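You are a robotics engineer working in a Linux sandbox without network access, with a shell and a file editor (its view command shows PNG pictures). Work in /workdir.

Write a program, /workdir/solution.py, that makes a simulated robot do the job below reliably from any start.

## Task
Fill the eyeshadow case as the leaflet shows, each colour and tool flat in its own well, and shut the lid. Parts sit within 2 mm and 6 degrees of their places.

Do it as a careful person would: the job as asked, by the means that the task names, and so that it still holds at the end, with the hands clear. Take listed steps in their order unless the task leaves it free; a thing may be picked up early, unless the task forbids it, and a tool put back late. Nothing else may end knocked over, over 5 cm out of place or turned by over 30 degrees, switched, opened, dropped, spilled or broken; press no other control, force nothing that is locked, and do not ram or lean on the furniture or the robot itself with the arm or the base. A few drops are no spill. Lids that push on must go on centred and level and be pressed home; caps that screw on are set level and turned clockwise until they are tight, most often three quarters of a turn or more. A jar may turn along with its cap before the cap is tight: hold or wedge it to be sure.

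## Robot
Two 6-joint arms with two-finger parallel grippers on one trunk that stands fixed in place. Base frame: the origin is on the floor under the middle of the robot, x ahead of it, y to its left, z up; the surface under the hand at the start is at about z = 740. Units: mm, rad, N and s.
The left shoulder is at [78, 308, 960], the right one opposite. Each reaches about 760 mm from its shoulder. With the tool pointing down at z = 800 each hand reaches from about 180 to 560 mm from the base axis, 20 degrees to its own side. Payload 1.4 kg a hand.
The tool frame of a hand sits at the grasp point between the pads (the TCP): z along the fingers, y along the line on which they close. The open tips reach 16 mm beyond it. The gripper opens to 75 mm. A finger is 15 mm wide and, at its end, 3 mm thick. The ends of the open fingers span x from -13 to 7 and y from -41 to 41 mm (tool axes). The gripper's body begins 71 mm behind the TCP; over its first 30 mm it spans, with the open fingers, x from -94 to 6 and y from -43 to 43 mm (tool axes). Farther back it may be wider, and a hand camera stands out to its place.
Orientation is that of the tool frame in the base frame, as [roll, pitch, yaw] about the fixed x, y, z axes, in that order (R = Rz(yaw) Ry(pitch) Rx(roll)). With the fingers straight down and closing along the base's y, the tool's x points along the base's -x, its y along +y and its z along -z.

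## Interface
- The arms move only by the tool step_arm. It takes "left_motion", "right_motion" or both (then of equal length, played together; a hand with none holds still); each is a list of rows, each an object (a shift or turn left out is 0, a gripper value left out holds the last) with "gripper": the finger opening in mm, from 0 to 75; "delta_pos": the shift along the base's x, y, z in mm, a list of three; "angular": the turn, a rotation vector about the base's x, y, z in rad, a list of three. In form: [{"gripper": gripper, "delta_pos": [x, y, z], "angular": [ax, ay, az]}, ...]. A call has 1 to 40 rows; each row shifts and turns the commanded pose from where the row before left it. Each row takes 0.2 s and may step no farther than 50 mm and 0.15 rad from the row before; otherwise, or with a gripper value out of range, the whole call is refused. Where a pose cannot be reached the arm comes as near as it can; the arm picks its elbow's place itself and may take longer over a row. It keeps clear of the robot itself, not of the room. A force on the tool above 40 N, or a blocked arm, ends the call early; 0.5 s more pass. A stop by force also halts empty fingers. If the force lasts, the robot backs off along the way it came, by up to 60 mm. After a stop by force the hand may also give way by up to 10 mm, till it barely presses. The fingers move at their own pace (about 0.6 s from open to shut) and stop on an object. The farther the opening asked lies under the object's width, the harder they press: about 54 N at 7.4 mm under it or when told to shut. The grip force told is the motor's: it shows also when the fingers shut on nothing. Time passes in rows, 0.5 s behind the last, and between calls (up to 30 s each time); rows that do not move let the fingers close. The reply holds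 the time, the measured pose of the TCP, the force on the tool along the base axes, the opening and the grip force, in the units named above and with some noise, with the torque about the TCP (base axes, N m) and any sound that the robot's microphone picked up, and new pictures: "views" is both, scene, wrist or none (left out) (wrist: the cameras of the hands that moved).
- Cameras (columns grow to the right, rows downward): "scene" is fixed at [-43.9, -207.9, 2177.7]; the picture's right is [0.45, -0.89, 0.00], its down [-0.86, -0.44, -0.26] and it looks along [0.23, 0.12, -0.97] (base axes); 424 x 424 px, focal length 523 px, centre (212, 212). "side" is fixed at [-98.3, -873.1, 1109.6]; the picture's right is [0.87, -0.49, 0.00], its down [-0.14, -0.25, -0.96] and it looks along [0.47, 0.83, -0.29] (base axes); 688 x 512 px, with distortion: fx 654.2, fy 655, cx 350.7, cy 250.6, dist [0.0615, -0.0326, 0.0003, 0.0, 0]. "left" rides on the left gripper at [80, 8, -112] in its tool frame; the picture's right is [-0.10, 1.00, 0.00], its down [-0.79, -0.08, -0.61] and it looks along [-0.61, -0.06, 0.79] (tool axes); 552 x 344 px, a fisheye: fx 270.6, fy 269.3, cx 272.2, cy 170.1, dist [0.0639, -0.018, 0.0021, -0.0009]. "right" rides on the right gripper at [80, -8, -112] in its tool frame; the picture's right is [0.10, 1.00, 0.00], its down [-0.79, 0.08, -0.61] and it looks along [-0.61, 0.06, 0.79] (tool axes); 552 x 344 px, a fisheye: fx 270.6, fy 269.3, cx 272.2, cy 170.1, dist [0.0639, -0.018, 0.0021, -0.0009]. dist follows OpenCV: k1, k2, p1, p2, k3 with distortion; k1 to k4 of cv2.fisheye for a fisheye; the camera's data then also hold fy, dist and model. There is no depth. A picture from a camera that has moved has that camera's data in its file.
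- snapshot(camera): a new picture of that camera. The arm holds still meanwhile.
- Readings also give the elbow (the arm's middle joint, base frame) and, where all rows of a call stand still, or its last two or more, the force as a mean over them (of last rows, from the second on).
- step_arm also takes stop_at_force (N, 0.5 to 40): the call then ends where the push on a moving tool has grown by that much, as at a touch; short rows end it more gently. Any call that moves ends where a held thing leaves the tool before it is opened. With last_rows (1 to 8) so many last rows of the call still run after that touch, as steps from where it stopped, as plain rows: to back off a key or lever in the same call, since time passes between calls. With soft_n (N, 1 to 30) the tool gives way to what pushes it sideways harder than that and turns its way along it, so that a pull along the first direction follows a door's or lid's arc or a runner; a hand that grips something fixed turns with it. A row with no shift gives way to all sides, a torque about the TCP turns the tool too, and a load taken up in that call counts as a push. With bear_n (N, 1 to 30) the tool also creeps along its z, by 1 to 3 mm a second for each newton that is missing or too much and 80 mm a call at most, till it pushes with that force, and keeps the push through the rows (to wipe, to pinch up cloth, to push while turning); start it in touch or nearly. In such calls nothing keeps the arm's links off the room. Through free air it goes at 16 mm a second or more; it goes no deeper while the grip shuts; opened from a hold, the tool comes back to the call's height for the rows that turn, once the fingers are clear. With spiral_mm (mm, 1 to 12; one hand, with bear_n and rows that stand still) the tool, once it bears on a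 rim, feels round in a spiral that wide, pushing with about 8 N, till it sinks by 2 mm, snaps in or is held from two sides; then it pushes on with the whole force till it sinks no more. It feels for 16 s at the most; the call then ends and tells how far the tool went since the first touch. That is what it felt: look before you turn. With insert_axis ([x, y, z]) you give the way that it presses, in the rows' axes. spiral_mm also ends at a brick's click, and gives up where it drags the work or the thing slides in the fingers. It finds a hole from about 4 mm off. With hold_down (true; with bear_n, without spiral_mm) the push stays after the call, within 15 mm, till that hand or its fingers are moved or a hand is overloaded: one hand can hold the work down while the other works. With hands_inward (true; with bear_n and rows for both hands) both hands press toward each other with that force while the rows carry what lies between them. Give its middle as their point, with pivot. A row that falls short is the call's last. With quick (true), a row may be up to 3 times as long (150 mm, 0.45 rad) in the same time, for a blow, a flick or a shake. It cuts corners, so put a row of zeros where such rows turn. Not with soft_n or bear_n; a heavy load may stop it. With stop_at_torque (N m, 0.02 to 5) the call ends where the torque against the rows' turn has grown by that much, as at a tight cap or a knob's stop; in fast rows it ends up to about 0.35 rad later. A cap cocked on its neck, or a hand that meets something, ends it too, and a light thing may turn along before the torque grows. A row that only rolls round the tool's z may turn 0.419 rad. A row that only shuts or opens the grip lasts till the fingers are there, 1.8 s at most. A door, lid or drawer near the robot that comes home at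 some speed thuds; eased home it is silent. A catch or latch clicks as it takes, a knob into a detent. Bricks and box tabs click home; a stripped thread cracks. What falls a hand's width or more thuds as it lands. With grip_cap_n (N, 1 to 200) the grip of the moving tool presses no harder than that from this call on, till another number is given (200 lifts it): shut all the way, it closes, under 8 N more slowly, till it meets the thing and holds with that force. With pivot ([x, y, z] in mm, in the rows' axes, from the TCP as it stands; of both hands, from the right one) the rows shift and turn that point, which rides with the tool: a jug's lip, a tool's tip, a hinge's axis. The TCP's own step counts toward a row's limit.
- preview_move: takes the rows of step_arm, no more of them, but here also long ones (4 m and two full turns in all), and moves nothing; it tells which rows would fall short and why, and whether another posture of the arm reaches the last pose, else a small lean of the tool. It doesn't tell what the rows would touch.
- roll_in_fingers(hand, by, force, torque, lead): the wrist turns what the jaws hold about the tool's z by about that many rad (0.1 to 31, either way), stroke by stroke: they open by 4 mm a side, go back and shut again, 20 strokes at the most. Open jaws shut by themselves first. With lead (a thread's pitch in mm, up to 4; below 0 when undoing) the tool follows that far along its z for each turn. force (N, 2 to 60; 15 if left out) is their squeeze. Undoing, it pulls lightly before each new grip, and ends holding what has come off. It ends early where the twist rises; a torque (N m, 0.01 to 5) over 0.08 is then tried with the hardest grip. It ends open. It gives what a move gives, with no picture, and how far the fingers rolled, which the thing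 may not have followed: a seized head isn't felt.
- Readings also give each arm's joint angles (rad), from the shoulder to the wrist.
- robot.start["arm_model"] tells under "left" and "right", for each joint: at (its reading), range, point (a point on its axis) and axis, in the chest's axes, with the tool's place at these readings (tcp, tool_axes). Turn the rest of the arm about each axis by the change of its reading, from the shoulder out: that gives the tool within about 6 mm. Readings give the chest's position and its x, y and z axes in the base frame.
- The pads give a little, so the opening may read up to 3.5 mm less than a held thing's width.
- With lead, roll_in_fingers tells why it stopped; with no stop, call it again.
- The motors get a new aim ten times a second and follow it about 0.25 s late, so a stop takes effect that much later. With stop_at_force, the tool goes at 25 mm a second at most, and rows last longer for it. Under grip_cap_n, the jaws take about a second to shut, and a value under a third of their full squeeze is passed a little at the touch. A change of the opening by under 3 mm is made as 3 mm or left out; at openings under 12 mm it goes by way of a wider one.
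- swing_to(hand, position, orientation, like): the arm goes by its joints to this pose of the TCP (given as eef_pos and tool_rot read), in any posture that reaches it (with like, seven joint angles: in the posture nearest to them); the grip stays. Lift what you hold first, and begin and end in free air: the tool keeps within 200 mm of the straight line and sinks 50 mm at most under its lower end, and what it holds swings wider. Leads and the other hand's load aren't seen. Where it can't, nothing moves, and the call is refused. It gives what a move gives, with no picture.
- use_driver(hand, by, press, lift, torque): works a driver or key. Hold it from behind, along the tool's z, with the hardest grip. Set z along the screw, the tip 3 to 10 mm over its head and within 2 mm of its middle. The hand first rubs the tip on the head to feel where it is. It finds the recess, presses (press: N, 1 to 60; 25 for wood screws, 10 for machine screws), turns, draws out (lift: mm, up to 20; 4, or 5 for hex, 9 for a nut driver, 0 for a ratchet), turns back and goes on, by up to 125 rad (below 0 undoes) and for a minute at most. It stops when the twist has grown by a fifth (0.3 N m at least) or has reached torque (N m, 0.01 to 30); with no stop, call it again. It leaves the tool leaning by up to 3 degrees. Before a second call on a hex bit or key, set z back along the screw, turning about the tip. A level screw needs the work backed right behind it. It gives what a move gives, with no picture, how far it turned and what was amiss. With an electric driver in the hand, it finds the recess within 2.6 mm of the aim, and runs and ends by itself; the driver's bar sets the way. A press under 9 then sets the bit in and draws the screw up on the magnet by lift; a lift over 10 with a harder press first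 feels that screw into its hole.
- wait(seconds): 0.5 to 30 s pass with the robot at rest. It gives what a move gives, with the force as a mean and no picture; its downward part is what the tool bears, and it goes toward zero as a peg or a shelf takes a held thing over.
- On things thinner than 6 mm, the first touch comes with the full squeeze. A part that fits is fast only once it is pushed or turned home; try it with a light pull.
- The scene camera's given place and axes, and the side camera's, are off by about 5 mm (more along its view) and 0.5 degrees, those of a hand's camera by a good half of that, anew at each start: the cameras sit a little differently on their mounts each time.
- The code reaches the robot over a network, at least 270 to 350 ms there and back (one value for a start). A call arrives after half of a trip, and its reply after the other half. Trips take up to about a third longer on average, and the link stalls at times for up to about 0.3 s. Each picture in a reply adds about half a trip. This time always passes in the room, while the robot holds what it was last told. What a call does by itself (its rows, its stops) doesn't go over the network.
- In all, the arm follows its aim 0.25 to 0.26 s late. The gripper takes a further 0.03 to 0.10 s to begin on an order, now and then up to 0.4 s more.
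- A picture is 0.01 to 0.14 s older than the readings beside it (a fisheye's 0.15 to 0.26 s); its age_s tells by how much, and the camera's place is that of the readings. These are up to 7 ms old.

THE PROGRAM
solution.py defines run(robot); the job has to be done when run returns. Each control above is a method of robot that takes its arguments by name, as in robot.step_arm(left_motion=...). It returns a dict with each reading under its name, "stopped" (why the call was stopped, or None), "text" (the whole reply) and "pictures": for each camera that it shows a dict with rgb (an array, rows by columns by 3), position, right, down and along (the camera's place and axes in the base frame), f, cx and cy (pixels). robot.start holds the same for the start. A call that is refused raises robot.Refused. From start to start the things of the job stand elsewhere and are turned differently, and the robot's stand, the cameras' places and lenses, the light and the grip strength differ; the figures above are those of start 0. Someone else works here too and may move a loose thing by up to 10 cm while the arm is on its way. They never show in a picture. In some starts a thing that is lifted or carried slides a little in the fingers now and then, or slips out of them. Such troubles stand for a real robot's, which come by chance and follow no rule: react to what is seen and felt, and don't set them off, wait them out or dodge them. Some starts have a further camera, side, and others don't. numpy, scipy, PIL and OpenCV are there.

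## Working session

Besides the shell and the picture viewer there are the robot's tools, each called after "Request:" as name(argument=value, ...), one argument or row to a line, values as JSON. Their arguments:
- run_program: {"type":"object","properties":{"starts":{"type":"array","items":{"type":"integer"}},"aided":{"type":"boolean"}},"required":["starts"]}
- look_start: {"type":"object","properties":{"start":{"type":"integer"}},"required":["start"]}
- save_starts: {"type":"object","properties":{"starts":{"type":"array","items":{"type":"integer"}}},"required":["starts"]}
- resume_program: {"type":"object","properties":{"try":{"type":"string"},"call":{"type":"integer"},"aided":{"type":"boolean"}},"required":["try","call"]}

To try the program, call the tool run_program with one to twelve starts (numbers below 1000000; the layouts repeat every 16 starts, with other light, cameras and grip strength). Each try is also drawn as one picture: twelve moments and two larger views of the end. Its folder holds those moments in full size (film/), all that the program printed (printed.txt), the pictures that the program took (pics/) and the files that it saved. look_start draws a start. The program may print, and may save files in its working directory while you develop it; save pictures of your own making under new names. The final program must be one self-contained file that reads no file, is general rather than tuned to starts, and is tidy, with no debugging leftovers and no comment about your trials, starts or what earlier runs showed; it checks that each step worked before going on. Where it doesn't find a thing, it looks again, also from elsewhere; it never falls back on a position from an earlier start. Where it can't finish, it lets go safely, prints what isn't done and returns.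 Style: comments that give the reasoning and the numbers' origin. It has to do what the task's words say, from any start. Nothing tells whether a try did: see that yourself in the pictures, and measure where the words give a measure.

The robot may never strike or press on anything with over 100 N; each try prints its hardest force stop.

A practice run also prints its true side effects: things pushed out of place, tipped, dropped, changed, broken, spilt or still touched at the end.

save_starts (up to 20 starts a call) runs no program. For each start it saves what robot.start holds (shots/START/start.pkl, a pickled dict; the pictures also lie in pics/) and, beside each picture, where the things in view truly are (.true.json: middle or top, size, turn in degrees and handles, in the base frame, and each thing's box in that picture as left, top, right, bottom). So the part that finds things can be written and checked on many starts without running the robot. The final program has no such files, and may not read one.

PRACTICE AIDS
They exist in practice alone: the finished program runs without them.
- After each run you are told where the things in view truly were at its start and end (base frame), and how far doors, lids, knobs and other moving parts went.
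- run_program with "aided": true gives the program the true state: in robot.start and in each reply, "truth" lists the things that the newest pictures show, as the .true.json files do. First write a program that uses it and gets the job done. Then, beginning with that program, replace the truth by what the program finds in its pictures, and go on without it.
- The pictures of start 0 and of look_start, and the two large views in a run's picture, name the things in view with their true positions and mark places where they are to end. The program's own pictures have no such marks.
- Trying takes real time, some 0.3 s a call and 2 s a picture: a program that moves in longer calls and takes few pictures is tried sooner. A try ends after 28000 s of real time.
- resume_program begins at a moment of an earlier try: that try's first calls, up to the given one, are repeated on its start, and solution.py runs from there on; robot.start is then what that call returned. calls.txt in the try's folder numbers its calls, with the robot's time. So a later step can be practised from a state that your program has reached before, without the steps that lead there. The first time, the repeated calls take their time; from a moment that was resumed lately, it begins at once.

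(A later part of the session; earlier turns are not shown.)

```bash
cd /workdir/dev; cat p5_room.py p6_move.py p7_plan.py
```

```text
# ---------------------------------------------------------------- what the hands must keep off

TIP = 16.0
HINGE, LID_LENGTH, LID_OPEN = np.array([83.0, 0, 4.0]), 160.0, rad(150)


def finger_points(width):
    """Points on the fingers, in the tool frame: the tips, the slanting rear edge, the front edge and the back."""
    one = [[x, y, TIP] for x in (6.2, 1, -4.3) for y in (0, 2.8)]
    one += [[-9, 0, 10], [-14, 0, 4], [-14, 4.5, 4], [-29, 0, -13], [-29, 7.5, -13], [-54, 2, -40], [-54, 19, -40]]
    one += [[6.2, 0, 6], [6.2, 4.5, 6], [6.3, 0, -13], [6.3, 7.5, -13], [6.4, 14, -30], [6.5, 21, -45]]
    return np.concatenate([(np.array(one) + [0, width / 2, 0]) * [1, side, 1] for side in (-1, 1)])


def body_points(width):
    """Points on the gripper's body, its motor and the camera on its stalk."""
    half = max(43, width / 2 + 28)
    points = [[x, y, z] for x in (8, -43, -94) for y in (-half, 0, half) for z in (-65, -100)]
    points += [[-44 + x, y, z] for x, y in ((45, 0), (-45, 0), (0, 45), (0, -45)) for z in (-150, -210)]
    return np.array(points + [[80 + x, y, -112 + z] for x, z in ((-16, 10), (10, 18), (20, -8)) for y in (-22, 22)])


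class Room:
    """The fixed things round the case, and the loose ones as last seen."""

    def __init__(self, leaflet, bases):
        self.leaflet, self.bases = leaflet, np.array(bases)
        self.loose, self.filled = [], []
        self.lid_open = True

    def fixed(self, X):
        """Distance of points from leaflet, tool rests, tray, lid and the robot itself."""
        x, y, z = np.moveaxis(X, -1, 0)
        u, v, w = np.moveaxis((X - self.leaflet[0] - UP * TABLE_Z) @ turn([0, 0, self.leaflet[1]]), -1, 0)
        # The arms stand on a plate that begins 63 mm under their swivels and juts 110 mm ahead of them.
        ahead = (X - self.bases[0]) @ np.cross(unit(self.bases[0] - self.bases[1]), UP)
        parts = [np.maximum.reduce([w * np.cos(LEAN) - u * np.sin(LEAN), np.abs(v) - LEAFLET[0] / 2, w - LEAFLET[1]]),
                 np.maximum.reduce([outside(X, *RESTS), 14 - np.abs(y - RESTS[:, 1].mean()), z - 1]),
                 np.maximum.reduce([y + 368, 85 - x, z - 25]),
                 np.maximum(ahead - 110, z - self.bases[0, 2] + 63)]
        parts += [np.hypot(x - b[0], y - b[1]) - 72 for b in self.bases]
        if self.lid_open:
            X = case.local(X)
            above = (X - HINGE) @ [-np.sin(LID_OPEN), 0, -np.cos(LID_OPEN)]
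            parts.append(np.maximum(outside(X, np.array([HINGE[0], -CASE[1]]), np.array([232, CASE[1]])), above - 3))
        return np.minimum.reduce(parts)

    def gap(self, X, but=None):
        """Distance of points from everything but the ground and the thing at the place `but`."""
        gap = self.fixed(X)
        middle = X.reshape(-1, 3).mean(0)
        span = np.linalg.norm(X - middle, axis=-1).max()
        for shape, p, R in [(f.shape, f.p, f.R) for f in self.loose] + [(SHAPE[name], *case.seat(name)) for name in self.filled]:
            if np.linalg.norm(p - middle) < span + 45 and (but is None or np.linalg.norm(p - but) > 14):
                gap = np.minimum(gap, shape.distance(X, p, R))
        return gap

    def crowding(self, p, R, width, but=None, low=False):
        """A cost for how near a hand comes to things; infinite where it would touch. `low`: the tips work on the ground."""
        fingers, body = (p + points @ R.T for points in (finger_points(width), body_points(width)))
        X = np.concatenate([fingers, body])
        gap = np.minimum(self.gap(X, but), X[:, 2] - ground(X, 3) + np.r_[np.full(len(fingers), 99.0 * low), np.zeros(len(body))])
        tight = min(gap[:len(fingers)].min() + 2, gap[len(fingers):].min() - 2)
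        return np.inf if tight < 0 else 6 * max(0, 1 - tight / 9) ** 2


# ---------------------------------------------------------------- moving

class Stuck(Exception):
    """A step cannot be done from where things are."""


class Mover:
    """The two arms, moved one at a time while the other waits at its side of the table."""

    def __init__(self, robot):
        self.robot = robot
        self.arms = [Arm(name, robot.start) for name in HANDS]
        self.room, self.busy, self.reply = None, None, robot.start

    def note_reply(self, reply):
        self.reply = reply
        for arm in self.arms:
            arm.read(reply)

    def send(self, arm, aims=(), still=0, opening=None, learn=0.25, **options):
        """Run the arm through these aims, then `still` rows with a new opening if given. False if it ended early."""
        before = arm.q
        pairs = arm.rows(aims, arm.opening) if len(aims) else []
        arm.opening = arm.opening if opening is None else float(np.clip(opening, 0, 75))
        pairs += [({"gripper": arm.opening}, pairs[-1][1] if pairs else arm.command)] * still
        for k in range(0, len(pairs), 40):
            self.note_reply(self.robot.step_arm(**{arm.name + "_motion": [row for row, _ in pairs[k:k + 40]]}, **options))
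            # After a stop, or a row that fell short, the robot counts the next shift from about where the tool is.
            if self.reply["stopped"] or "out of reach" in self.reply["text"]:
                LOG('STOPPED', self.reply["stopped"], arm.name, arm.pose()[0], arm.pose()[1][:, 2], np.degrees(arm.q).round()) #DEV
                arm.command, arm.adrift = arm.chain.forward(arm.motors), True
                return False
            arm.command = pairs[k:k + 40][-1][1]
        # A joint that has just moved trails its aim by its friction.
        lag = arm.aim - arm.motors
        for k, way in enumerate((-1, 1)):
            fresh = (way * (arm.q - before) > 0.004) & (not arm.adrift) & (way * lag > 0.1 * arm.FRICTION) & (way * lag < 2.2 * arm.FRICTION)
            arm.lag[k] += learn * fresh * (lag - arm.lag[k])
        return True

    def anchor(self, arm):
        """In free air: give the command as a whole pose, so that the robot and the program agree on it again."""
        p, R = arm.command
        try:
            self.note_reply(self.robot.swing_to(hand=arm.name, position=p.tolist(), like=self.reply[arm.name + "_joint angles"],
                                                orientation=Rotation.from_matrix(R).as_euler("xyz").tolist()))
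            arm.adrift = bool(self.reply["stopped"])
        except self.robot.Refused as why:
            LOG('anchor refused', why) #DEV
            pass

    def look(self, arm):
        """The view of a hand's camera. A picture is older than its readings, so the arm has to have stood still."""
        for _ in range(4):
            before = arm.pose()[0]
            self.send(arm, still=1, learn=0, views="wrist")
            if arm.name in self.reply["pictures"] and np.linalg.norm(arm.pose()[0] - before) < 1.0:
                break
            LOG('not still', arm.pose()[0] - before) #DEV
        pictures = self.reply["pictures"] or self.robot.snapshot(camera=arm.name)["pictures"]
        return arm.view(pictures[arm.name])

    def grip(self, arm, opening):
        """Move the fingers alone. Their jolt shakes the joints toward the aim, so the aim is first set where they are."""
        self.send(arm, [arm.motors] * 2, still=2, opening=opening, learn=0)

    def glide(self, arm, p, R, speed=12):
        """One short move, with allowance for friction."""
        goal = arm.nearest(p, R)
        return self.send(arm, arm.paced([goal + arm.lead(goal - arm.q, 0.8)], speed), still=1)

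    def settle(self, arm, p, R, beyond=0.0):
        """Come down on a pose from 7 mm over it, and go on for `beyond` mm.

        A joint that starts from rest jumps by a millimetre or two, but one that has run for a while trails its
        aim steadily. So each joint backs off and comes in from a known side, those not needed for sinking first.
        """
        goal = arm.nearest(p, R)
        down = arm.nearest(p - UP, R) - goal
        sinking = np.abs(down) > 0.0008
        way = np.where(sinking, np.sign(down), [1, 1, -1, 1, 1, 1])
        start = goal - way * np.maximum(7 * np.abs(down), 0.006 + 2 * arm.PLAY)
        ahead, behind = arm.lead(way), arm.lead(-way)
        first = start + np.where((arm.q - start) * way < -0.002, ahead, behind)
        count = max(2, int(np.linalg.norm(arm.pose()[0] - p) / 6))
        aims = [*np.linspace(arm.aim, first, count + 1)[1:], first]
        aims += [start + (goal - start) * np.where(sinking, k / 4, min(k / 2.5, 1)) + ahead for k in (0.3, 1, 2, 3, 4)]
        aims += [goal + ahead + down * sinking * depth for depth in np.linspace(0, beyond, int(np.ceil(beyond / 1.8)) + 1)[1:]]
        if self.send(arm, aims, still=1, learn=0):
            lag = arm.aim - arm.motors
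            clean = (way * lag > 0) & (way * lag < 2.5 * arm.FRICTION) & (beyond == 0)
            for k, sense in enumerate((-1, 1)):
                arm.lag[k] += 0.5 * (clean & (way == sense)) * (lag - arm.lag[k])
            LOG('  settle', (arm.pose()[0] - p) @ turn([0, 0, arm.bearing(p)]), (goal - arm.q) * 1e3, (lag * 1e3).round(), sinking * way) #DEV
        return arm.pose()[0] - p

    def route(self, arm, p, R):
        """Joint poses that lead to a pose, as low as is clear: what slips out on the way should not fall far."""
        (here, axes), goal, width = arm.pose(), arm.nearest(p, R), max(arm.width, arm.opening)
        points = np.concatenate([finger_points(width), body_points(width)])
        best = (-np.inf, None)
        for height in (-99, 33, 39, 48, 62, 90, 130, 170):
            for front in (False, True):
                ends = [(at + UP * max(0, height - at[2]), a) for at, a in ((here, axes), (p, R))]
                poses = ends[:1] + [(np.r_[min(at[0], 20), at[1:]], a) for at, a in ends if front and at[0] > 20] + ends[1:]
                corners = [arm.q] + [arm.nearest(*pose) for pose in poses] + [goal]
                way = [arm.pose(q) for a, b in zip(corners[1:-2], corners[2:-1]) for q in np.linspace(a, b, 14)]
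                X = np.array([at + points @ a.T for at, a in way])
                gap = np.minimum(self.room.gap(X), X[..., 2] - ground(X, 5)).min(1)
                # The arm strays some 10 mm from a fast path; a held pan hangs 5 mm below the tips.
                spare = gap.min() - min(16, max(gap[0], 6) - 1, max(gap[-1], 6) - 1) if height < 0 else gap.min() - 16
                if spare >= 0 and (height > 0 or gap.min() > 14 or np.linalg.norm(p - here) < 25):
                    return corners[1:]
                if gap.min() > best[0] + 2 and height > 0:
                    best = (gap.min(), corners[1:])
        LOG('tight route', best[0]) #DEV
        return best[1]

    def travel(self, arm, p, R, opening=None):
        if self.busy not in (None, arm):
            self.park(self.busy)
        self.busy = arm
        if opening is not None:
            arm.opening = float(opening)
        corners = self.route(arm, p, R)
        last = next((c for c in corners[-2::-1] if np.abs(c - corners[-1]).max() > 0.01), arm.q)
        # Coming down, the soft arm is late anyway; the allowance for friction is kept small.
        corners[-1] = corners[-1] + arm.lead(corners[-1] - last, 0.6)
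        arrived = self.send(arm, arm.paced(corners, 42), still=1)
        if arrived and arm.adrift:
            self.anchor(arm)
        elif not arrived and not self.reply["stopped"]:
            arm.refused.append(corners[-1])
        return arrived

    def park(self, arm):
        q = arm.chain.inverse(arm.chain.base * [1, 1, 0] + [170, 190 * arm.side, 930], tool_axes(0.84 * arm.side))[0]
        self.send(arm, arm.paced(self.route(arm, *arm.pose(q)) if self.room else [q], 45))
        self.busy = None

    def look_at(self, arm, target, distance=175, facing=(), unlike=(), opening=None):
        """A picture of a place. The camera should see the sides `facing`, and not from the directions `unlike`."""
        place, _ = arm.mount()
        width = arm.opening if opening is None else opening
        options = []
        for yaw in arm.bearing(target) + rad([0, -30, 30, -60, 60, -90, 90, -110, 110]):
            for pitch in rad([0, 15, 30, 42, -18, -36]):
                R = tool_axes(yaw, pitch)
                # The picture is free of the fingers up to 29 degrees from the tool's axis, and wide to the sides.
                for aside in (0, -0.5, 0.5):
                    sight = R @ unit([-0.33, aside, 1])
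                    for far in (1, 1.25, 1.6, 2.1):
                        p = target - sight * distance * far - R @ place
                        cost = 3 * (far - 1) + abs(aside) + 0.2 * abs(wrap(yaw - arm.bearing(target)))
                        cost += sum(12 * max(0, 0.75 + sight @ n) for n in facing)
                        cost += sum(14 * max(0, 0.5 - np.linalg.norm(sight - unit(target - eye))) for eye in unlike)
                        options += [(cost, p, R)] * int(22 < p[2] < 260)
        best = (np.inf,)
        for cost, p, R in sorted(options, key=lambda option: option[0]):
            if cost > best[0]:
                break
            cost += 0.5 * arm.effort(p, R)
            if cost < best[0]:
                best = min(best, (cost + 2 * self.room.crowding(p - 10 * UP, R, width), p, R), key=lambda option: option[0])
        if best[0] == np.inf:
            raise Stuck("there is no clear place to look from")
        self.travel(arm, *best[1:], opening)
        return self.look(arm)


# ---------------------------------------------------------------- choosing grips and places

def axes_from(y, z):
    return np.c_[np.cross(y, z), y, z]


class Grip:
    """A tool pose (p, R) that takes a thing at the pose `found`, and the thing's width and pose in the fingers."""

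    def __init__(self, arm, shape, found, p, R, width, cost, kind):
        self.arm, self.shape, self.found, self.p, self.R = arm, shape, found, p, R
        self.width, self.cost, self.kind = width, cost, kind
        self.hold(*found, p, R)

    def hold(self, at, axes, p, R):
        self.at, self.axes = (at - p) @ R, R.T @ axes

    def tool(self, at, axes):
        """The tool's pose when the thing has this one."""
        R = axes @ self.axes.T
        return at - R @ self.at, R

    def thing(self):
        """The thing's pose now."""
        p, R = self.arm.pose()
        return p + R @ self.at, R @ self.axes


def bite(fit, at, normal, R, width):
    """Where the tool, turned so, gets the most of a thing's side between its pads: the place, and a cost."""
    middle = at - normal * HEIGHT / 2
    down = unit(-UP + R[2, 1] * R[:, 1])
    points = np.concatenate([finger_points(width), finger_points(width + fit.shape.slack)]) @ R.T
    starts = middle - R @ [1, 0, TIP] + np.arange(-7, 7.1)[:, None] * np.cross(down, R[:, 1])
    X = starts[:, None] + points
    sunk = fit.floor == WELL_Z
    deepest = np.minimum((X[..., 2] - ground(X, 2) - (0.3 if sunk else 2.0)).min(1) / -down[2], 4)
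    if fit.flat:
        deepest = np.minimum(deepest, ((X - at) @ normal).min(1) + HEIGHT - fit.shape.bare)
    places = starts + deepest[:, None] * down
    x, _, z = np.moveaxis((middle + np.arange(-4, 4.1)[:, None] * normal - places[:, None]) @ R, -1, 0)
    # How far points up the thing's side lie within the pad, whose rear edge slants by 48 degrees.
    depth = np.minimum.reduce([TIP - z, 6.2 - x, 0.74 * (x + 4.3) + 0.67 * (TIP - z)])
    held = np.clip(0.4 + depth / 3, 0, 1).sum(1) - 0.01 * np.abs(x[:, 4] - 1)
    if fit.shape.tool and not sunk:
        held -= 2 * np.maximum(2.3 - depth[:, 4], 0)
    best = held.argmax()
    return places[best], np.inf if held[best] < 1.8 else 0.8 * max(0, 5.5 - held[best]) ** 2


def grips(room, arm, fit):
    """All ways for an arm to take a thing by two opposite sides."""
    shape = fit.shape
    if shape.tool:
        # A round handle can be taken with any lean about its axis.
        frames = [fit.R @ turn([lean, 0, 0]) for lean in rad([0, 9, -9, 17, -17, 24, -24, 30, -30, 36, -36])]
        sides = [(axes, way * axes[:, 1], HEIGHT, way) for axes in frames for way in (-1, 1)]
        pitches = [0, 12, 24, 35, -12, -24]
    else:
        spin = arm.bearing(fit.p) - np.arctan2(fit.R[1, 0], fit.R[0, 0]) if shape.round and fit.flat else 0.0
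        count = 24 if shape.round else 4
        sides = [(fit.R, fit.R @ heading(spin + 2 * np.pi * k / count), 2 * shape.half[k % 2], 0 if shape.round else k)
                 for k in range(count)]
        pitches = [0, 7, 14, 21, 27, 33, 38, 43, 47, 50, -10, -20, -30, -38] if fit.flat else np.arange(-135, 136, 15)
    for axes, y, width, kind in sides:
        at = fit.p + (axes[:, 2] - fit.R[:, 2]) * HEIGHT / 2
        for pitch in pitches:
            R = axes_from(y, turn(-y * rad(pitch)) @ -axes[:, 2])
            if R[2, 2] > -0.5 or abs(y[2]) > 0.6 or arm.effort(at - R[:, 2] * TIP - 8 * heading(arm.bearing(at)), R) == np.inf:
                continue
            p, cost = bite(fit, at, axes[:, 2], R, width)
            cost += arm.effort(p, R)
            if cost < np.inf:
                cost += room.crowding(p, R, width + shape.slack, fit.p, low=True)
            if cost < np.inf:
                yield Grip(arm, shape, (at, axes), p, R, width, cost, (kind, pitch))


def lowest(shape, at, axes, z):
    """The place `at`, raised or lowered till the thing's lowest point is at height z."""
    return at + UP * (z - shape.hull(at, axes)[:, 2].min())


def entries(room, grip, name):
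    """Ways to hold a thing level in its well, best first: (cost, its axes there)."""
    shape, arm, (seat, square) = grip.shape, grip.arm, case.seat(name)
    if shape.round:
        facing = np.arctan2(*(grip.axes.T @ [0, 1, 0])[1::-1]) - np.pi / 2
        turns = [turn(UP * (arm.bearing(seat) + spin - facing)) for spin in rad([0, -20, 20, -45, 45, -70, 70, -90, 90])]
    else:
        turns = [square] if shape.tool else [square, square @ turn(UP * np.pi)]
    found = []
    for axes in turns:
        p, R = grip.tool(seat, axes)
        cost = arm.effort(p, R)
        if cost < np.inf:
            found.append((cost + room.crowding(p, R, grip.width + 8, seat, low=True), axes))
    return sorted((f for f in found if f[0] < np.inf), key=lambda f: f[0])


def resting_places(room, arms, goal, fit):
    """Free spots on the board for a thing, and their cost by how well one arm reaches both them and the goal."""
    x, y = np.meshgrid(np.arange(-82, 171, 21.0), np.arange(-315, 316, 21.0))
    X = np.stack([x.ravel(), y.ravel(), np.full(x.size, BOARD_Z + HEIGHT)], 1)
    size = fit.shape.half[0] if fit.shape.round else np.linalg.norm(fit.shape.half)
    gap = np.minimum.reduce([room.gap(X, fit.p), case.distance(X), 10 - outside(X, *BOARD)]) - size
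    far = np.min([np.maximum(np.linalg.norm((X - a.base())[:, :2], axis=1), np.linalg.norm((goal - a.base())[:2])) for a in arms], 0)
    cost = (np.maximum(far - 470, 0) / 70) ** 2 + np.linalg.norm(X - fit.p, axis=1) / 300 + 3 * np.maximum(0, 1 - gap / 35) ** 2
    return X[gap > 12], cost[gap > 12]


def landings(fit):
    """The tilts of a thing's seen side at which it may be let go, each with a cost.

    Up to 45 degrees it falls flat. A pan that lies face down cannot be turned that far in one go, since the hand
    only swings through some 90 degrees over the board; it is first stood on its rim, where it has 18 degrees' grace.
    """
    flat = [(tilt, (tilt / 20) ** 2) for tilt in ([0] if fit.flat and fit.name != "metal" else [0, 15, -15, 30, -30, 45, -45])]
    if fit.name != "metal":
        return flat
    upright = [(way * tilt, 5 + ((tilt - 90) / 7) ** 2) for way in (-1, 1) for tilt in (80, 85, 90)]
    return [(180 + tilt, cost) for tilt, cost in flat] + (upright if fit.tilt < 1.3 else [])


def lay_downs(room, grip, spots, tilts):
    """Ways to set a held thing down on the board with one of these tilts, best first: (cost, its place, its axes)."""
    arm, shape, found = grip.arm, grip.shape, []
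    places, costs = spots
    reach = np.linalg.norm((places - arm.base())[:, :2], axis=1)
    normal = grip.axes[:, 2]
    for tilt, extra in tilts:
        # The thing's normal lies in the plane of the pads; the tool's pitch sets its tilt.
        pitch = wrap(np.arctan2(normal[0], -normal[2]) + rad(tilt))
        if not rad(-48) < pitch < rad(54):
            continue
        middle = 380 + 160 * np.sin(pitch)
        for k in np.argsort(costs + (np.maximum(np.abs(reach - middle) - 100, 0) / 50) ** 2)[:4]:
            for yaw in arm.bearing(places[k]) + rad([0, -45, 45, -90, 90]):
                axes = tool_axes(yaw, pitch) @ grip.axes
                at = lowest(shape, places[k], axes, BOARD_Z)
                p, R = grip.tool(at, axes)
                drop = max(0, BOARD_Z + 0.5 - (p + finger_points(grip.width) @ R.T)[:, 2].min())
                cost = costs[k] + 0.5 * arm.effort(p, R) + 0.3 * drop + extra
                if cost < min(f[0] for f in found + [(np.inf,)]):
                    found.append((cost + room.crowding(p + drop * UP, R, grip.width + 12, at, low=True), at + drop * UP, axes))
    return sorted((f for f in found if f[0] < np.inf), key=lambda f: f[0])


STRADDLE = 46.0  # the opening round the lid's side, which is 8 mm deep with its skirt


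def straddle(arm, angle, radius, ahead):
    """A tool pose with a finger on either face of the lid, coming in over the lid's side edge.

    The fingers point inward, `ahead`, and the more down the lower the lid is, so that the hand stays off the board.
    They roll only three quarters as far as the lid turns, which keeps the wrist within its range.
    """
    share = angle / LID_OPEN
    z = unit([ahead + 0.2 * share, -arm.side, 0.55 * share - 0.95])
    rolled = np.pi / 2 + 0.75 * (angle - np.pi / 2)
    across_lid = arm.side * np.array([np.sin(rolled), 0, np.cos(rolled)])
    R = axes_from(unit(np.cross(np.cross(z, across_lid), z)), z)
    # Both tips are 18 mm or more inside the edge, and the lid's plane runs midway between the fingers' ends.
    inset = 18 + abs(R[1, 1]) * STRADDLE / 2
    p = HINGE + radius * np.array([-np.cos(angle), 0, np.sin(angle)]) + [0, arm.side * (CASE[1] - inset / 2), 0]
    return case.pose(p + z * (inset / 2 / abs(z[1]) - TIP), R)
```

```bash
cd /workdir/dev; cat p8_find.py p9_job.py
```

```text
# ---------------------------------------------------------------- seeing where things are

class Finder(Mover):
    """The arms as carriers of their cameras, and a memory of what these have seen."""

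    def __init__(self, robot):
        super().__init__(robot)
        self.seen = []  # for each loose thing its possible poses, best first

    def set_up(self):
        for arm in self.arms:
            self.park(arm)
        for _ in range(3):
            p, yaw, leaflet, score = find_station(self.robot.snapshot(camera="scene")["pictures"]["scene"])
            if score > 0.45:
                break
        else:
            raise Stuck("the case is not in the scene camera's picture")
        LOG('station', p, yaw, leaflet, score) #DEV
        for arm in self.arms:
            arm.origin, arm.yaw = p, yaw
        case.p, case.R = np.zeros(3), np.eye(3)
        self.room = Room(leaflet, [arm.base() for arm in self.arms])
        for arm in self.arms:
            self.calibrate(arm)

    def calibrate(self, arm):
        """Learn the arm's and the camera's errors: from the fingers over the light board, then from the case."""
        def from_above(x, y, z, yaw, opening, pitch=0):
            p = np.array([x, y * arm.side, z], float)
            poses = [(p, tool_axes(arm.bearing(p) + yaw * arm.side, rad(a))) for a in range(pitch, 50, 4)]
            self.travel(arm, *min(poses, key=lambda pose: arm.effort(*pose)), opening)
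            return self.look(arm)

        fingers = [from_above(-30, 250, 110, 0.3, 75)]
        self.grip(arm, 30)
        fingers.append(self.look(arm))
        arm.find_fingers(fingers[0])
        cases = []
        for stop in ((0, 70, 130, 0, 45), (-10, 60, 75, 0.8, 45), (0, 40, 70, -0.5, 45), (-10, 110, 65, 1.3, 45),
                     (10, 100, 100, -1.0, 45), (30, 10, 60, 0.2, 45, 24), (20, 130, 50, 0.4, 45)):
            cases.append(from_above(*stop))
            arm.find_case(cases[-1], 40 if len(cases) == 1 else 16)
            arm.calibrate(cases, fingers, (14, 8, 5))
        misfit = arm.calibrate(cases, fingers, (3, 3))
        LOG('calibrated', arm.name, misfit, arm.errors) #DEV
        if misfit > 1.0:
            raise Stuck(f"the {arm.name} camera does not agree with its arm")
        arm.learnt = arm.errors.copy()
        for view in fingers[:1] + cases[::2]:
            arm.place(view)
            view.board = board_colour(view) if board_colour(view) is not None else view.board
            self.note(view)
        for x, y in ((200, 250), (-70, 280), (-90, 90)):
            self.note(self.look_at(arm, np.array([x, y * arm.side, BOARD_Z]), 270))

    def note(self, view, near=None, radius=0.0):
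        """Enter the things in a picture, or those round a place; better sights replace earlier ones of the same spot."""
        found = [fits for fits in find_pans(view, near, radius) + find_tools(view)
                 if all(np.linalg.norm(fits[0].p - case.seat(name)[0]) > 8 for name in self.room.filled)]
        for fits in found:
            # The leaflet's drawings and the robot's own parts can look like pans.
            fits[0].doubt += 3 * (self.room.fixed(fits[0].p) < -3)
            same = [old for old in self.seen if np.linalg.norm(old[0].p - fits[0].p) < 14]
            if all(fits[0].doubt < old[0].doubt + 1.5 * (near is not None) for old in same):
                self.seen = [old for old in self.seen if all(old is not s for s in same)] + [fits]
        self.forget()
        LOG('note', [(f[0].name, *f[0].p.round().astype(int).tolist(), round(np.degrees(f[0].tilt)), str(round(f[0].doubt, 1))) for f in found if f[0].doubt < 5]) #DEV
        return found

    def forget(self, place=None):
        """Drop what was seen at a place, and renew the list of what the hands must keep off."""
        if place is not None:
            self.seen = [fits for fits in self.seen if np.linalg.norm((fits[0].p - place)[:2]) > 14]
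        best = {fit.name: fit for fit in sorted((fits[0] for fits in self.seen), key=lambda f: -f.doubt) if fit.name not in self.room.filled}
        self.room.loose = [f[0] for f in self.seen if f[0].doubt < (5 if f[0] is best.get(f[0].name) else 3)]

    def nearer_arm(self, p):
        return min(self.arms, key=lambda arm: np.linalg.norm((p - arm.base())[:2]) - 60 * (arm is self.busy))

    def inspect(self, fits):
        """Look at a thing from near, and from a second side if one picture leaves its pose open. None if it is gone."""
        arm, sights = self.nearer_arm(fits[0].p), []
        arm.errors = arm.learnt.copy()
        for _ in range(3):
            place, rivals = fits[0].p, [f for f in fits if f.cost < fits[0].cost + 12]
            self.forget(place)
            self.room.loose.append(fits[0])
            view = self.look_at(arm, place, facing=[f.R[:, 2] for f in rivals[:2]], unlike=[s.view.p for s in sights or fits[0].sights],
                                opening=max(arm.opening, 45))
            new = [f for f in self.note(view, place, 110) if np.linalg.norm(f[0].p - place) < 16]
            if not new:
                return None
            new = min(new, key=lambda f: f[0].doubt + (f[0].name != fits[0].name))
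            sights = [s for s in sights if new[0].shape is fits[0].shape] + new[0].sights[-1:]
            if len(sights) == 1:
                if new[0].flat and fits[0].flat and new[0].name == fits[0].name != "metal" and new[0].floor == fits[0].floor:
                    return new[0]
                fits = new
                continue
            joint = [rest(f.shape, sights, f.p, f.R) for f in new + ([] if new[0].shape.tool else fits)]
            fits = sorted((named(f) for f in joint if f), key=lambda f: f.cost) or new
            if fits[0].support > 0.7 and fits[0].name != "well":
                self.forget(place)
                self.seen.append(fits[:1])
                self.forget()
                return fits[0]
            fits, sights = new, sights[-1:]
        return fits[0]

    def search(self, last):
        """Pictures of all the table within reach, beginning where a thing was last known to be; then from other sides."""
        places = [np.array([x, y, BOARD_Z]) for x in (-150, -20, 110, 240) for y in np.arange(-420, 421, 140.0)]
        places = [p for p in places if self.room.fixed(p + 12 * UP) > -30 and min(np.linalg.norm(p - a.base()) for a in self.arms) < 760]
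        places = [last] * 2 + sorted(places, key=lambda p: np.linalg.norm(p - last))
        eyes = []
        for place in places * 2:
            arm = self.nearer_arm(place)
            arm.errors = arm.learnt.copy()
            try:
                view = self.look_at(arm, place, 215, unlike=[eye for at, eye in eyes if at is place], opening=max(arm.opening, 45))
            except Stuck:
                continue
            eyes.append((place, view.p))
            yield view

    def find(self, name, last):
        """A thing's pose from near; or that of a pan of its shape which shows only its metal back."""
        views, limit = self.search(last), 4.0
        for _ in range(80):
            spots = [fits for fits in self.seen if fits[0].shape is SHAPE[name] and fits[0].name in (name, "metal")]
            spots = sorted(spots, key=lambda fits: fits[0].doubt + 1.5 * (fits[0].name != name))
            if spots and spots[0][0].doubt + 1.5 * (spots[0][0].name != name) < limit:
                last = spots[0][0].p
                try:
                    fit = self.inspect(spots[0])
                except Stuck:
                    self.forget(last)
                    continue
                if fit and fit.shape is SHAPE[name] and fit.name in (name, "metal") and fit.doubt < 5:
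                    return fit
                if fit and fit.name in (name, "metal"):
                    self.forget(fit.p)
                if fit is None and spots[0][0].doubt < 3:
                    views = self.search(last)
                continue
            view = next(views, None)
            if view is None:
                break
            self.note(view)
            limit = min(limit + 0.25, 7)
        raise Stuck(f"the {name} is not to be seen")

    def trim(self, arm, view, but=None):
        return arm.trim(view, [name for name in WELL if name not in self.room.filled and name != but])

    def find_case(self, arm):
        """Look for the case from higher up, as far round its last place as it may have been moved."""
        for distance in (260, 330):
            view = self.look_at(arm, case.p, distance)
            edge = placed(case_outline(case.local(view.p))[::3], np.zeros(3), case.R)
            case.p, yaw, _ = match(view, [(cv2.GaussianBlur(view.grey, (0, 0), 2), edge)], around(case.p[0], 120, 5),
                                   around(case.p[1], 120, 5), around(0, 0.6, 0.04), 6)
            case.R = turn(yaw * UP) @ case.R
            LOG('case found at', case.p, yaw) #DEV
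            if self.trim(arm, view):
                return
        raise Stuck("the case is not to be seen")

    def sits(self, arm, view, name):
        """Whether a thing lies in its well, by this picture and, if that leaves it open, by more from other sides.

        In the well it has 1 mm of play. With an edge on the rim it would be 3.8 mm higher at that side.
        """
        shape, sights, eyes = SHAPE[name], [], []
        while True:
            fit = seated(self.trim(arm, view, name), name)
            if fit:
                sights += fit.sights
                rise, off = misplaced(Fit(shape, sights, WELL[name], SEATED, AT_WELL, WELL_Z, 0.4, 0.4), name)
                LOG('sits?', name, len(sights), 'rise', rise, 'off', off, fit.p - WELL[name], np.degrees(fit.R[:2, 2]), fit.grow, fit.support) #DEV
                # One picture cannot tell a raised end of a tool from one that lies aside.
                if len(sights) > shape.tool and max(rise, off) < 1.5 + 0.2 * len(sights):
                    self.forget(case.seat(name)[0])
                    self.room.filled.append(name)
                    return True
                if len(sights) > shape.tool and max(rise, off) > 5 - len(sights):
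                    return False
            else: #DEV
                LOG('sits?', name, 'no outline') #DEV
            eyes.append(view.p)
            if len(eyes) == 2 + bool(sights):
                return False
            view = self.look_at(arm, case.seat(name)[0], 150, facing=[unit([-0.6, 0, 1])] * shape.tool, unlike=eyes, opening=max(arm.opening, 45))


AT_WELL = np.array([3, 3, 3, 12, 12, 4])


def seated(view, name):
    """A thing at its well, in a view that is relative to the case; None if it does not show there."""
    fit = view and follow(view, SHAPE[name], WELL[name], SEATED, (7, 4, 2.5), AT_WELL, floor=WELL_Z, dark=True)
    return fit if fit and fit.sights[0].shown > 0.6 and named(fit).name == name else None


def misplaced(fit, name):
    """By how many mm a thing at its well is higher at one side, and off the middle."""
    return np.ptp(fit.shape.corners @ fit.R[2]), np.linalg.norm((fit.p - WELL[name])[:2])


# ---------------------------------------------------------------- the job

SQUEEZE = 6.0  # mm under a thing's width: some 35 N


def name_clash(fit, name):
    """Whether a face is plainly of another colour than was thought."""
    return not fit.shape.tool and named(fit).name != name and fit.doubt < 3


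def tip_height(p, R, width):
    """How far the fingers are from the ground under them."""
    X = p + finger_points(width) @ R.T
    return (X[:, 2] - ground(X)).min()


class Job(Finder):
    def __init__(self, robot):
        super().__init__(robot)
        self.held = None

    def spots(self, fit):
        return resting_places(self.room, self.arms, case.seat(fit.name)[0] if fit.name in WELL else fit.p, fit)

    def plan(self, fit):
        """The best grip, and whether it leads to the well or first to a spot on the board."""
        spots = self.spots(fit)
        best = (np.inf, None, False)
        for arm in self.arms:
            after = {}
            for grip in sorted(grips(self.room, arm, fit), key=lambda g: g.cost):
                cost = grip.cost + 0.7 * (arm is not self.busy)
                if cost > best[0]:
                    break
                if grip.kind not in after:
                    ways = entries(self.room, grip, fit.name) if fit.flat and fit.name in WELL else []
                    after[grip.kind] = (ways[0][0] if ways else np.inf, True)
                    if after[grip.kind][0] > 3.5 and cost + 3.5 < best[0]:
                        aside = lay_downs(self.room, grip, spots, landings(fit))
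                        after[grip.kind] = min(after[grip.kind], (aside[0][0] + 3.5 if aside else np.inf, False))
                if cost + after[grip.kind][0] < best[0]:
                    best = (cost + after[grip.kind][0], grip, after[grip.kind][1])
        LOG('plan', fit.name, best[0], best[1] and (best[1].arm.name, best[1].kind, best[1].cost), best[2]) #DEV
        return best[1], best[2]

    def sight(self, view, grip, fit):
        """A thing's pose in the picture from just over it, which shares the arm's errors with the grip; None if it is gone."""
        (at, axes), shape = grip.found, grip.shape
        if not shape.tool and unit(view.p - at) @ axes[:, 2] < 0.35:
            return at, axes
        # The outline's size tells the height less well than the ground does.
        spread = np.array([5, 5, 0.1, 1, 1, 5]) if fit.flat else np.array([4, 4, 0.7, 3, 3, 3])
        now = follow(view, shape, at, axes, (10, 6, 3.5, 2.5), spread)
        if now is None or name_clash(now, fit.name):
            LOG('gone', now and now.name) #DEV
            return None
        turned = turn_of(now.R @ axes.T)
        LOG('sight', at, now.p - at, np.degrees(turned), now.support, now.grow) #DEV
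        return now.p, turn(turned * UP * (not shape.round) if fit.flat else turned) @ axes

    def touch_down(self, arm, p, R):
        """Learn the arm's error in height here, by setting the open fingertips on the ground beside the thing."""
        self.settle(arm, p - UP * tip_height(p, R, arm.width), R, beyond=6.0)
        error = tip_height(*arm.pose(), arm.width)
        LOG('touch', error, arm.pose()[0] - p) #DEV
        if abs(error) < 3.5:
            arm.errors[2] += error
        return error < 6

    def take(self, grip, fit):
        """Close the fingers on a thing and lift it. False if it has moved away, or is not held."""
        arm, shape = grip.arm, grip.shape
        arm.errors = arm.learnt.copy()
        back = unit(UP - grip.R[:, 2]) * max(22, shape.hull(*grip.found)[:, 2].max() - (grip.p + TIP * grip.R[:, 2])[2] + 14)
        if not self.travel(arm, grip.p + back, grip.R, grip.width + shape.slack):
            return False
        view, on_case = self.look(arm), case.distance(fit.p) < 0
        if on_case:
            self.trim(arm, view)
        pose = self.sight(view, grip, fit)
        if pose and fit.flat and not on_case:
            clear = self.touch_down(arm, *grip.tool(*pose))
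            arm.place(view)
            pose = clear and self.sight(view, grip, fit)
            if not pose:
                self.glide(arm, grip.p + back, grip.R)
        if not pose:
            self.forget(fit.p)
            self.note(view, fit.p, 130)
            return False
        p, R = grip.tool(*pose)
        for _ in range(4):
            miss = self.settle(arm, p, R)
            if np.linalg.norm(miss[:2]) < 2.5 and abs(miss[2]) < (0.7 if shape.tool else 1.0):
                break
        self.grip(arm, grip.width - SQUEEZE)
        LOG('closed', arm.width, arm.squeeze, arm.pose()[0] - p) #DEV
        self.forget(fit.p)
        self.held = grip
        if self.holding():
            grip.hold(*pose, *arm.pose())
            self.feel(self.look(arm), np.array([3, 3, 0.2, 5, 5, 2]))
            self.glide(arm, p + back, R)
        if not self.holding():
            self.let_go(shape.slack, back)
        return self.held is not None

    def holding(self):
        """The pads give, so that the opening reads up to 3.5 mm under the width; empty, they shut by SQUEEZE."""
        return bool(self.held) and -4.2 < self.held.arm.width - self.held.width < 2.5 and self.held.arm.squeeze > 4

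    def let_go(self, slack, away):
        arm = self.held.arm
        p, R = arm.pose()
        self.grip(arm, self.held.width + slack)
        self.held = None
        self.glide(arm, p + away, R)

    def feel(self, view, spread):
        """Measure how the thing sits in the fingers. The pads centre it and square it to themselves."""
        grip, shape = self.held, self.held.shape
        normal = unit(grip.axes[:, 2] * [1, 0, 1])
        long = unit(np.cross(np.cross(normal, grip.axes[:, 0]), normal))
        if not shape.round:
            long = np.array([0, np.sign(long[1]), 0]) if abs(long[1]) > 0.7 else unit(long * [1, 0, 1])
        p, R = grip.arm.pose()
        at, axes = p + R @ (grip.at * [1, 0, 1]), R @ np.c_[long, np.cross(normal, long), normal]
        grip.hold(at, axes, p, R)
        if not shape.tool and unit(view.p - at) @ axes[:, 2] < 0.35:
            return False
        fit = follow(view, shape, at, axes, (10, 6, 3.5, 2.5), spread)
        if fit is None:
            LOG('not felt') #DEV
            return False
        grip.hold(fit.p, fit.R, p, R)
        LOG('held', grip.at, grip.axes[:, 2], 'moved', fit.p - at, np.degrees(turn_of(fit.R @ axes.T)), 'grow', fit.grow, fit.support) #DEV
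        return True

    def sunk(self, seat, tag): #DEV
        at, axes = self.held.thing() #DEV
        u = turn([0, 0, self.held.arm.bearing(seat)]) #DEV
        LOG(' ', tag, 'rt', (at - seat + WELL_Z * UP) @ u, 'xy', (at - seat)[:2], 'tilt', np.degrees(axes[:2, 2]).round(1), 'yaw', np.degrees(axes[0, 0]), 'tips', tip_height(*self.held.arm.pose(), self.held.width)) #DEV

    def peck(self, seat, axes, tries):
        """Lower the level thing onto its well till it goes in. It has 0.9 mm of play, about the arm's scatter."""
        grip, arm = self.held, self.held.arm
        rim = seat - WELL_Z * UP
        p, R = grip.tool(rim, axes)
        bare = min(-WELL_Z, tip_height(p, R, grip.width))

        def is_in():
            # If the fingertips meet the case first there is nothing to feel, and the aim alone must do.
            off = grip.thing()[0] - rim
            return off[2] < -0.6 * bare and np.linalg.norm(off[:2]) < 2.5 if bare > 1.4 else np.linalg.norm(off[:2]) < 0.7

        shift = np.zeros(3)
        for _ in range(tries):
            self.settle(arm, p + shift, R, beyond=5.0)
            self.sunk(seat, 'peck') #DEV
            if self.holding() and not is_in():
                # On the rim: slide it toward the middle. The soft arm needs a long lead for that.
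                off = (grip.thing()[0] - rim) * [1, 1, 0]
                goal = arm.nearest(p - 5 * unit(off) * (bare > 1.4) - 5 * UP, R)
                self.send(arm, np.linspace(arm.aim, goal + arm.lead(goal - arm.q), 6)[1:], still=1, learn=0)
                self.sunk(seat, 'slide') #DEV
                shift -= 0.35 * off
            if not self.holding() or is_in():
                break
        return self.holding() and is_in()

    def insert(self, name):
        """Carry the held thing to its well and leave it there. False if it is lost or does not go in."""
        grip, arm = self.held, self.held.arm
        for _ in range(3):
            ways = entries(self.room, grip, name)
            if not ways:
                return False
            p, R = grip.tool(case.seat(name)[0] + 10 * UP, ways[0][1])
            if np.linalg.norm(arm.pose()[0] - p) > 20:
                self.travel(arm, p + 12 * UP, R)
            if self.holding():
                self.settle(arm, p, R)
            if not self.holding():
                return False
            view = self.look(arm)
            if not self.trim(arm, view, name):
                self.find_case(arm)
                continue
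            # What slides in the fingers slides mostly down.
            self.feel(view, np.array([0.7, 0.7, 2, 5, 5, 2]))
            ways = entries(self.room, grip, name)
            if ways and self.peck(case.seat(name)[0], ways[0][1], 3):
                self.let_go(8, 24 * UP)
                return True
            if not self.holding():
                return False
        return False

    def put_down(self, fit):
        """Set the held thing on a free spot of the board, face up if the hand can turn that far."""
        grip, arm = self.held, self.held.arm
        self.glide(arm, arm.pose()[0] + UP * max(0, 32 - arm.pose()[0][2]), arm.pose()[1])
        fit.flat = False
        ways = lay_downs(self.room, grip, self.spots(fit), landings(fit))
        if not ways:
            raise Stuck(f"there is no room to set the {fit.name} down")
        _, at, axes = ways[0]
        p, R = grip.tool(at, axes)
        LOG('put down', at, axes[:, 2], ways[0][0]) #DEV
        self.travel(arm, p + 24 * UP, R)
        for _ in range(2):
            if not self.holding() or abs(self.settle(arm, p, R)[2]) < 1.5:
                break
        self.let_go(12, 34 * unit(UP - arm.pose()[1][:, 2]))

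    def fill(self, name):
        last = np.array([60, 240 if SHAPE[name].round else -260, BOARD_Z])
        for _ in range(6):
            fit = self.find(name, last)
            last = fit.p
            LOG('found', fit.name, fit.p, fit.R[:, 2], fit.floor, fit.flat, fit.doubt) #DEV
            if fit.name == name and np.linalg.norm(fit.p - case.seat(name)[0]) < 3 and self.sits(self.busy, fit.sights[-1].view, name):
                return
            grip, direct = self.plan(fit)
            if grip is None:
                raise Stuck(f"no hand can take the {name}")
            if not self.take(grip, fit):
                continue
            if direct and self.insert(name):
                if self.sits(grip.arm, self.look(grip.arm), name):
                    return
                last = case.seat(name)[0]
                continue
            if self.holding():
                self.put_down(fit)
            else:
                LOG('LOST', grip.arm.pose()[0], grip.arm.width) #DEV
                self.let_go(grip.shape.slack, 20 * UP)
            last = grip.arm.pose()[0] * [1, 1, 0]
            self.note(self.look(grip.arm), last, 60)
        raise Stuck(f"the {name} does not go into its well")

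    def do(self):
        self.set_up()
        for name in WELL:
            try:
                self.fill(name)
                LOG('DONE', name) #DEV
            except Stuck as why:
                print(why)
                LOG('FAILED', name, why) #DEV
        if self.busy:
            self.park(self.busy)


def run(robot):
    Job(robot).do()
```

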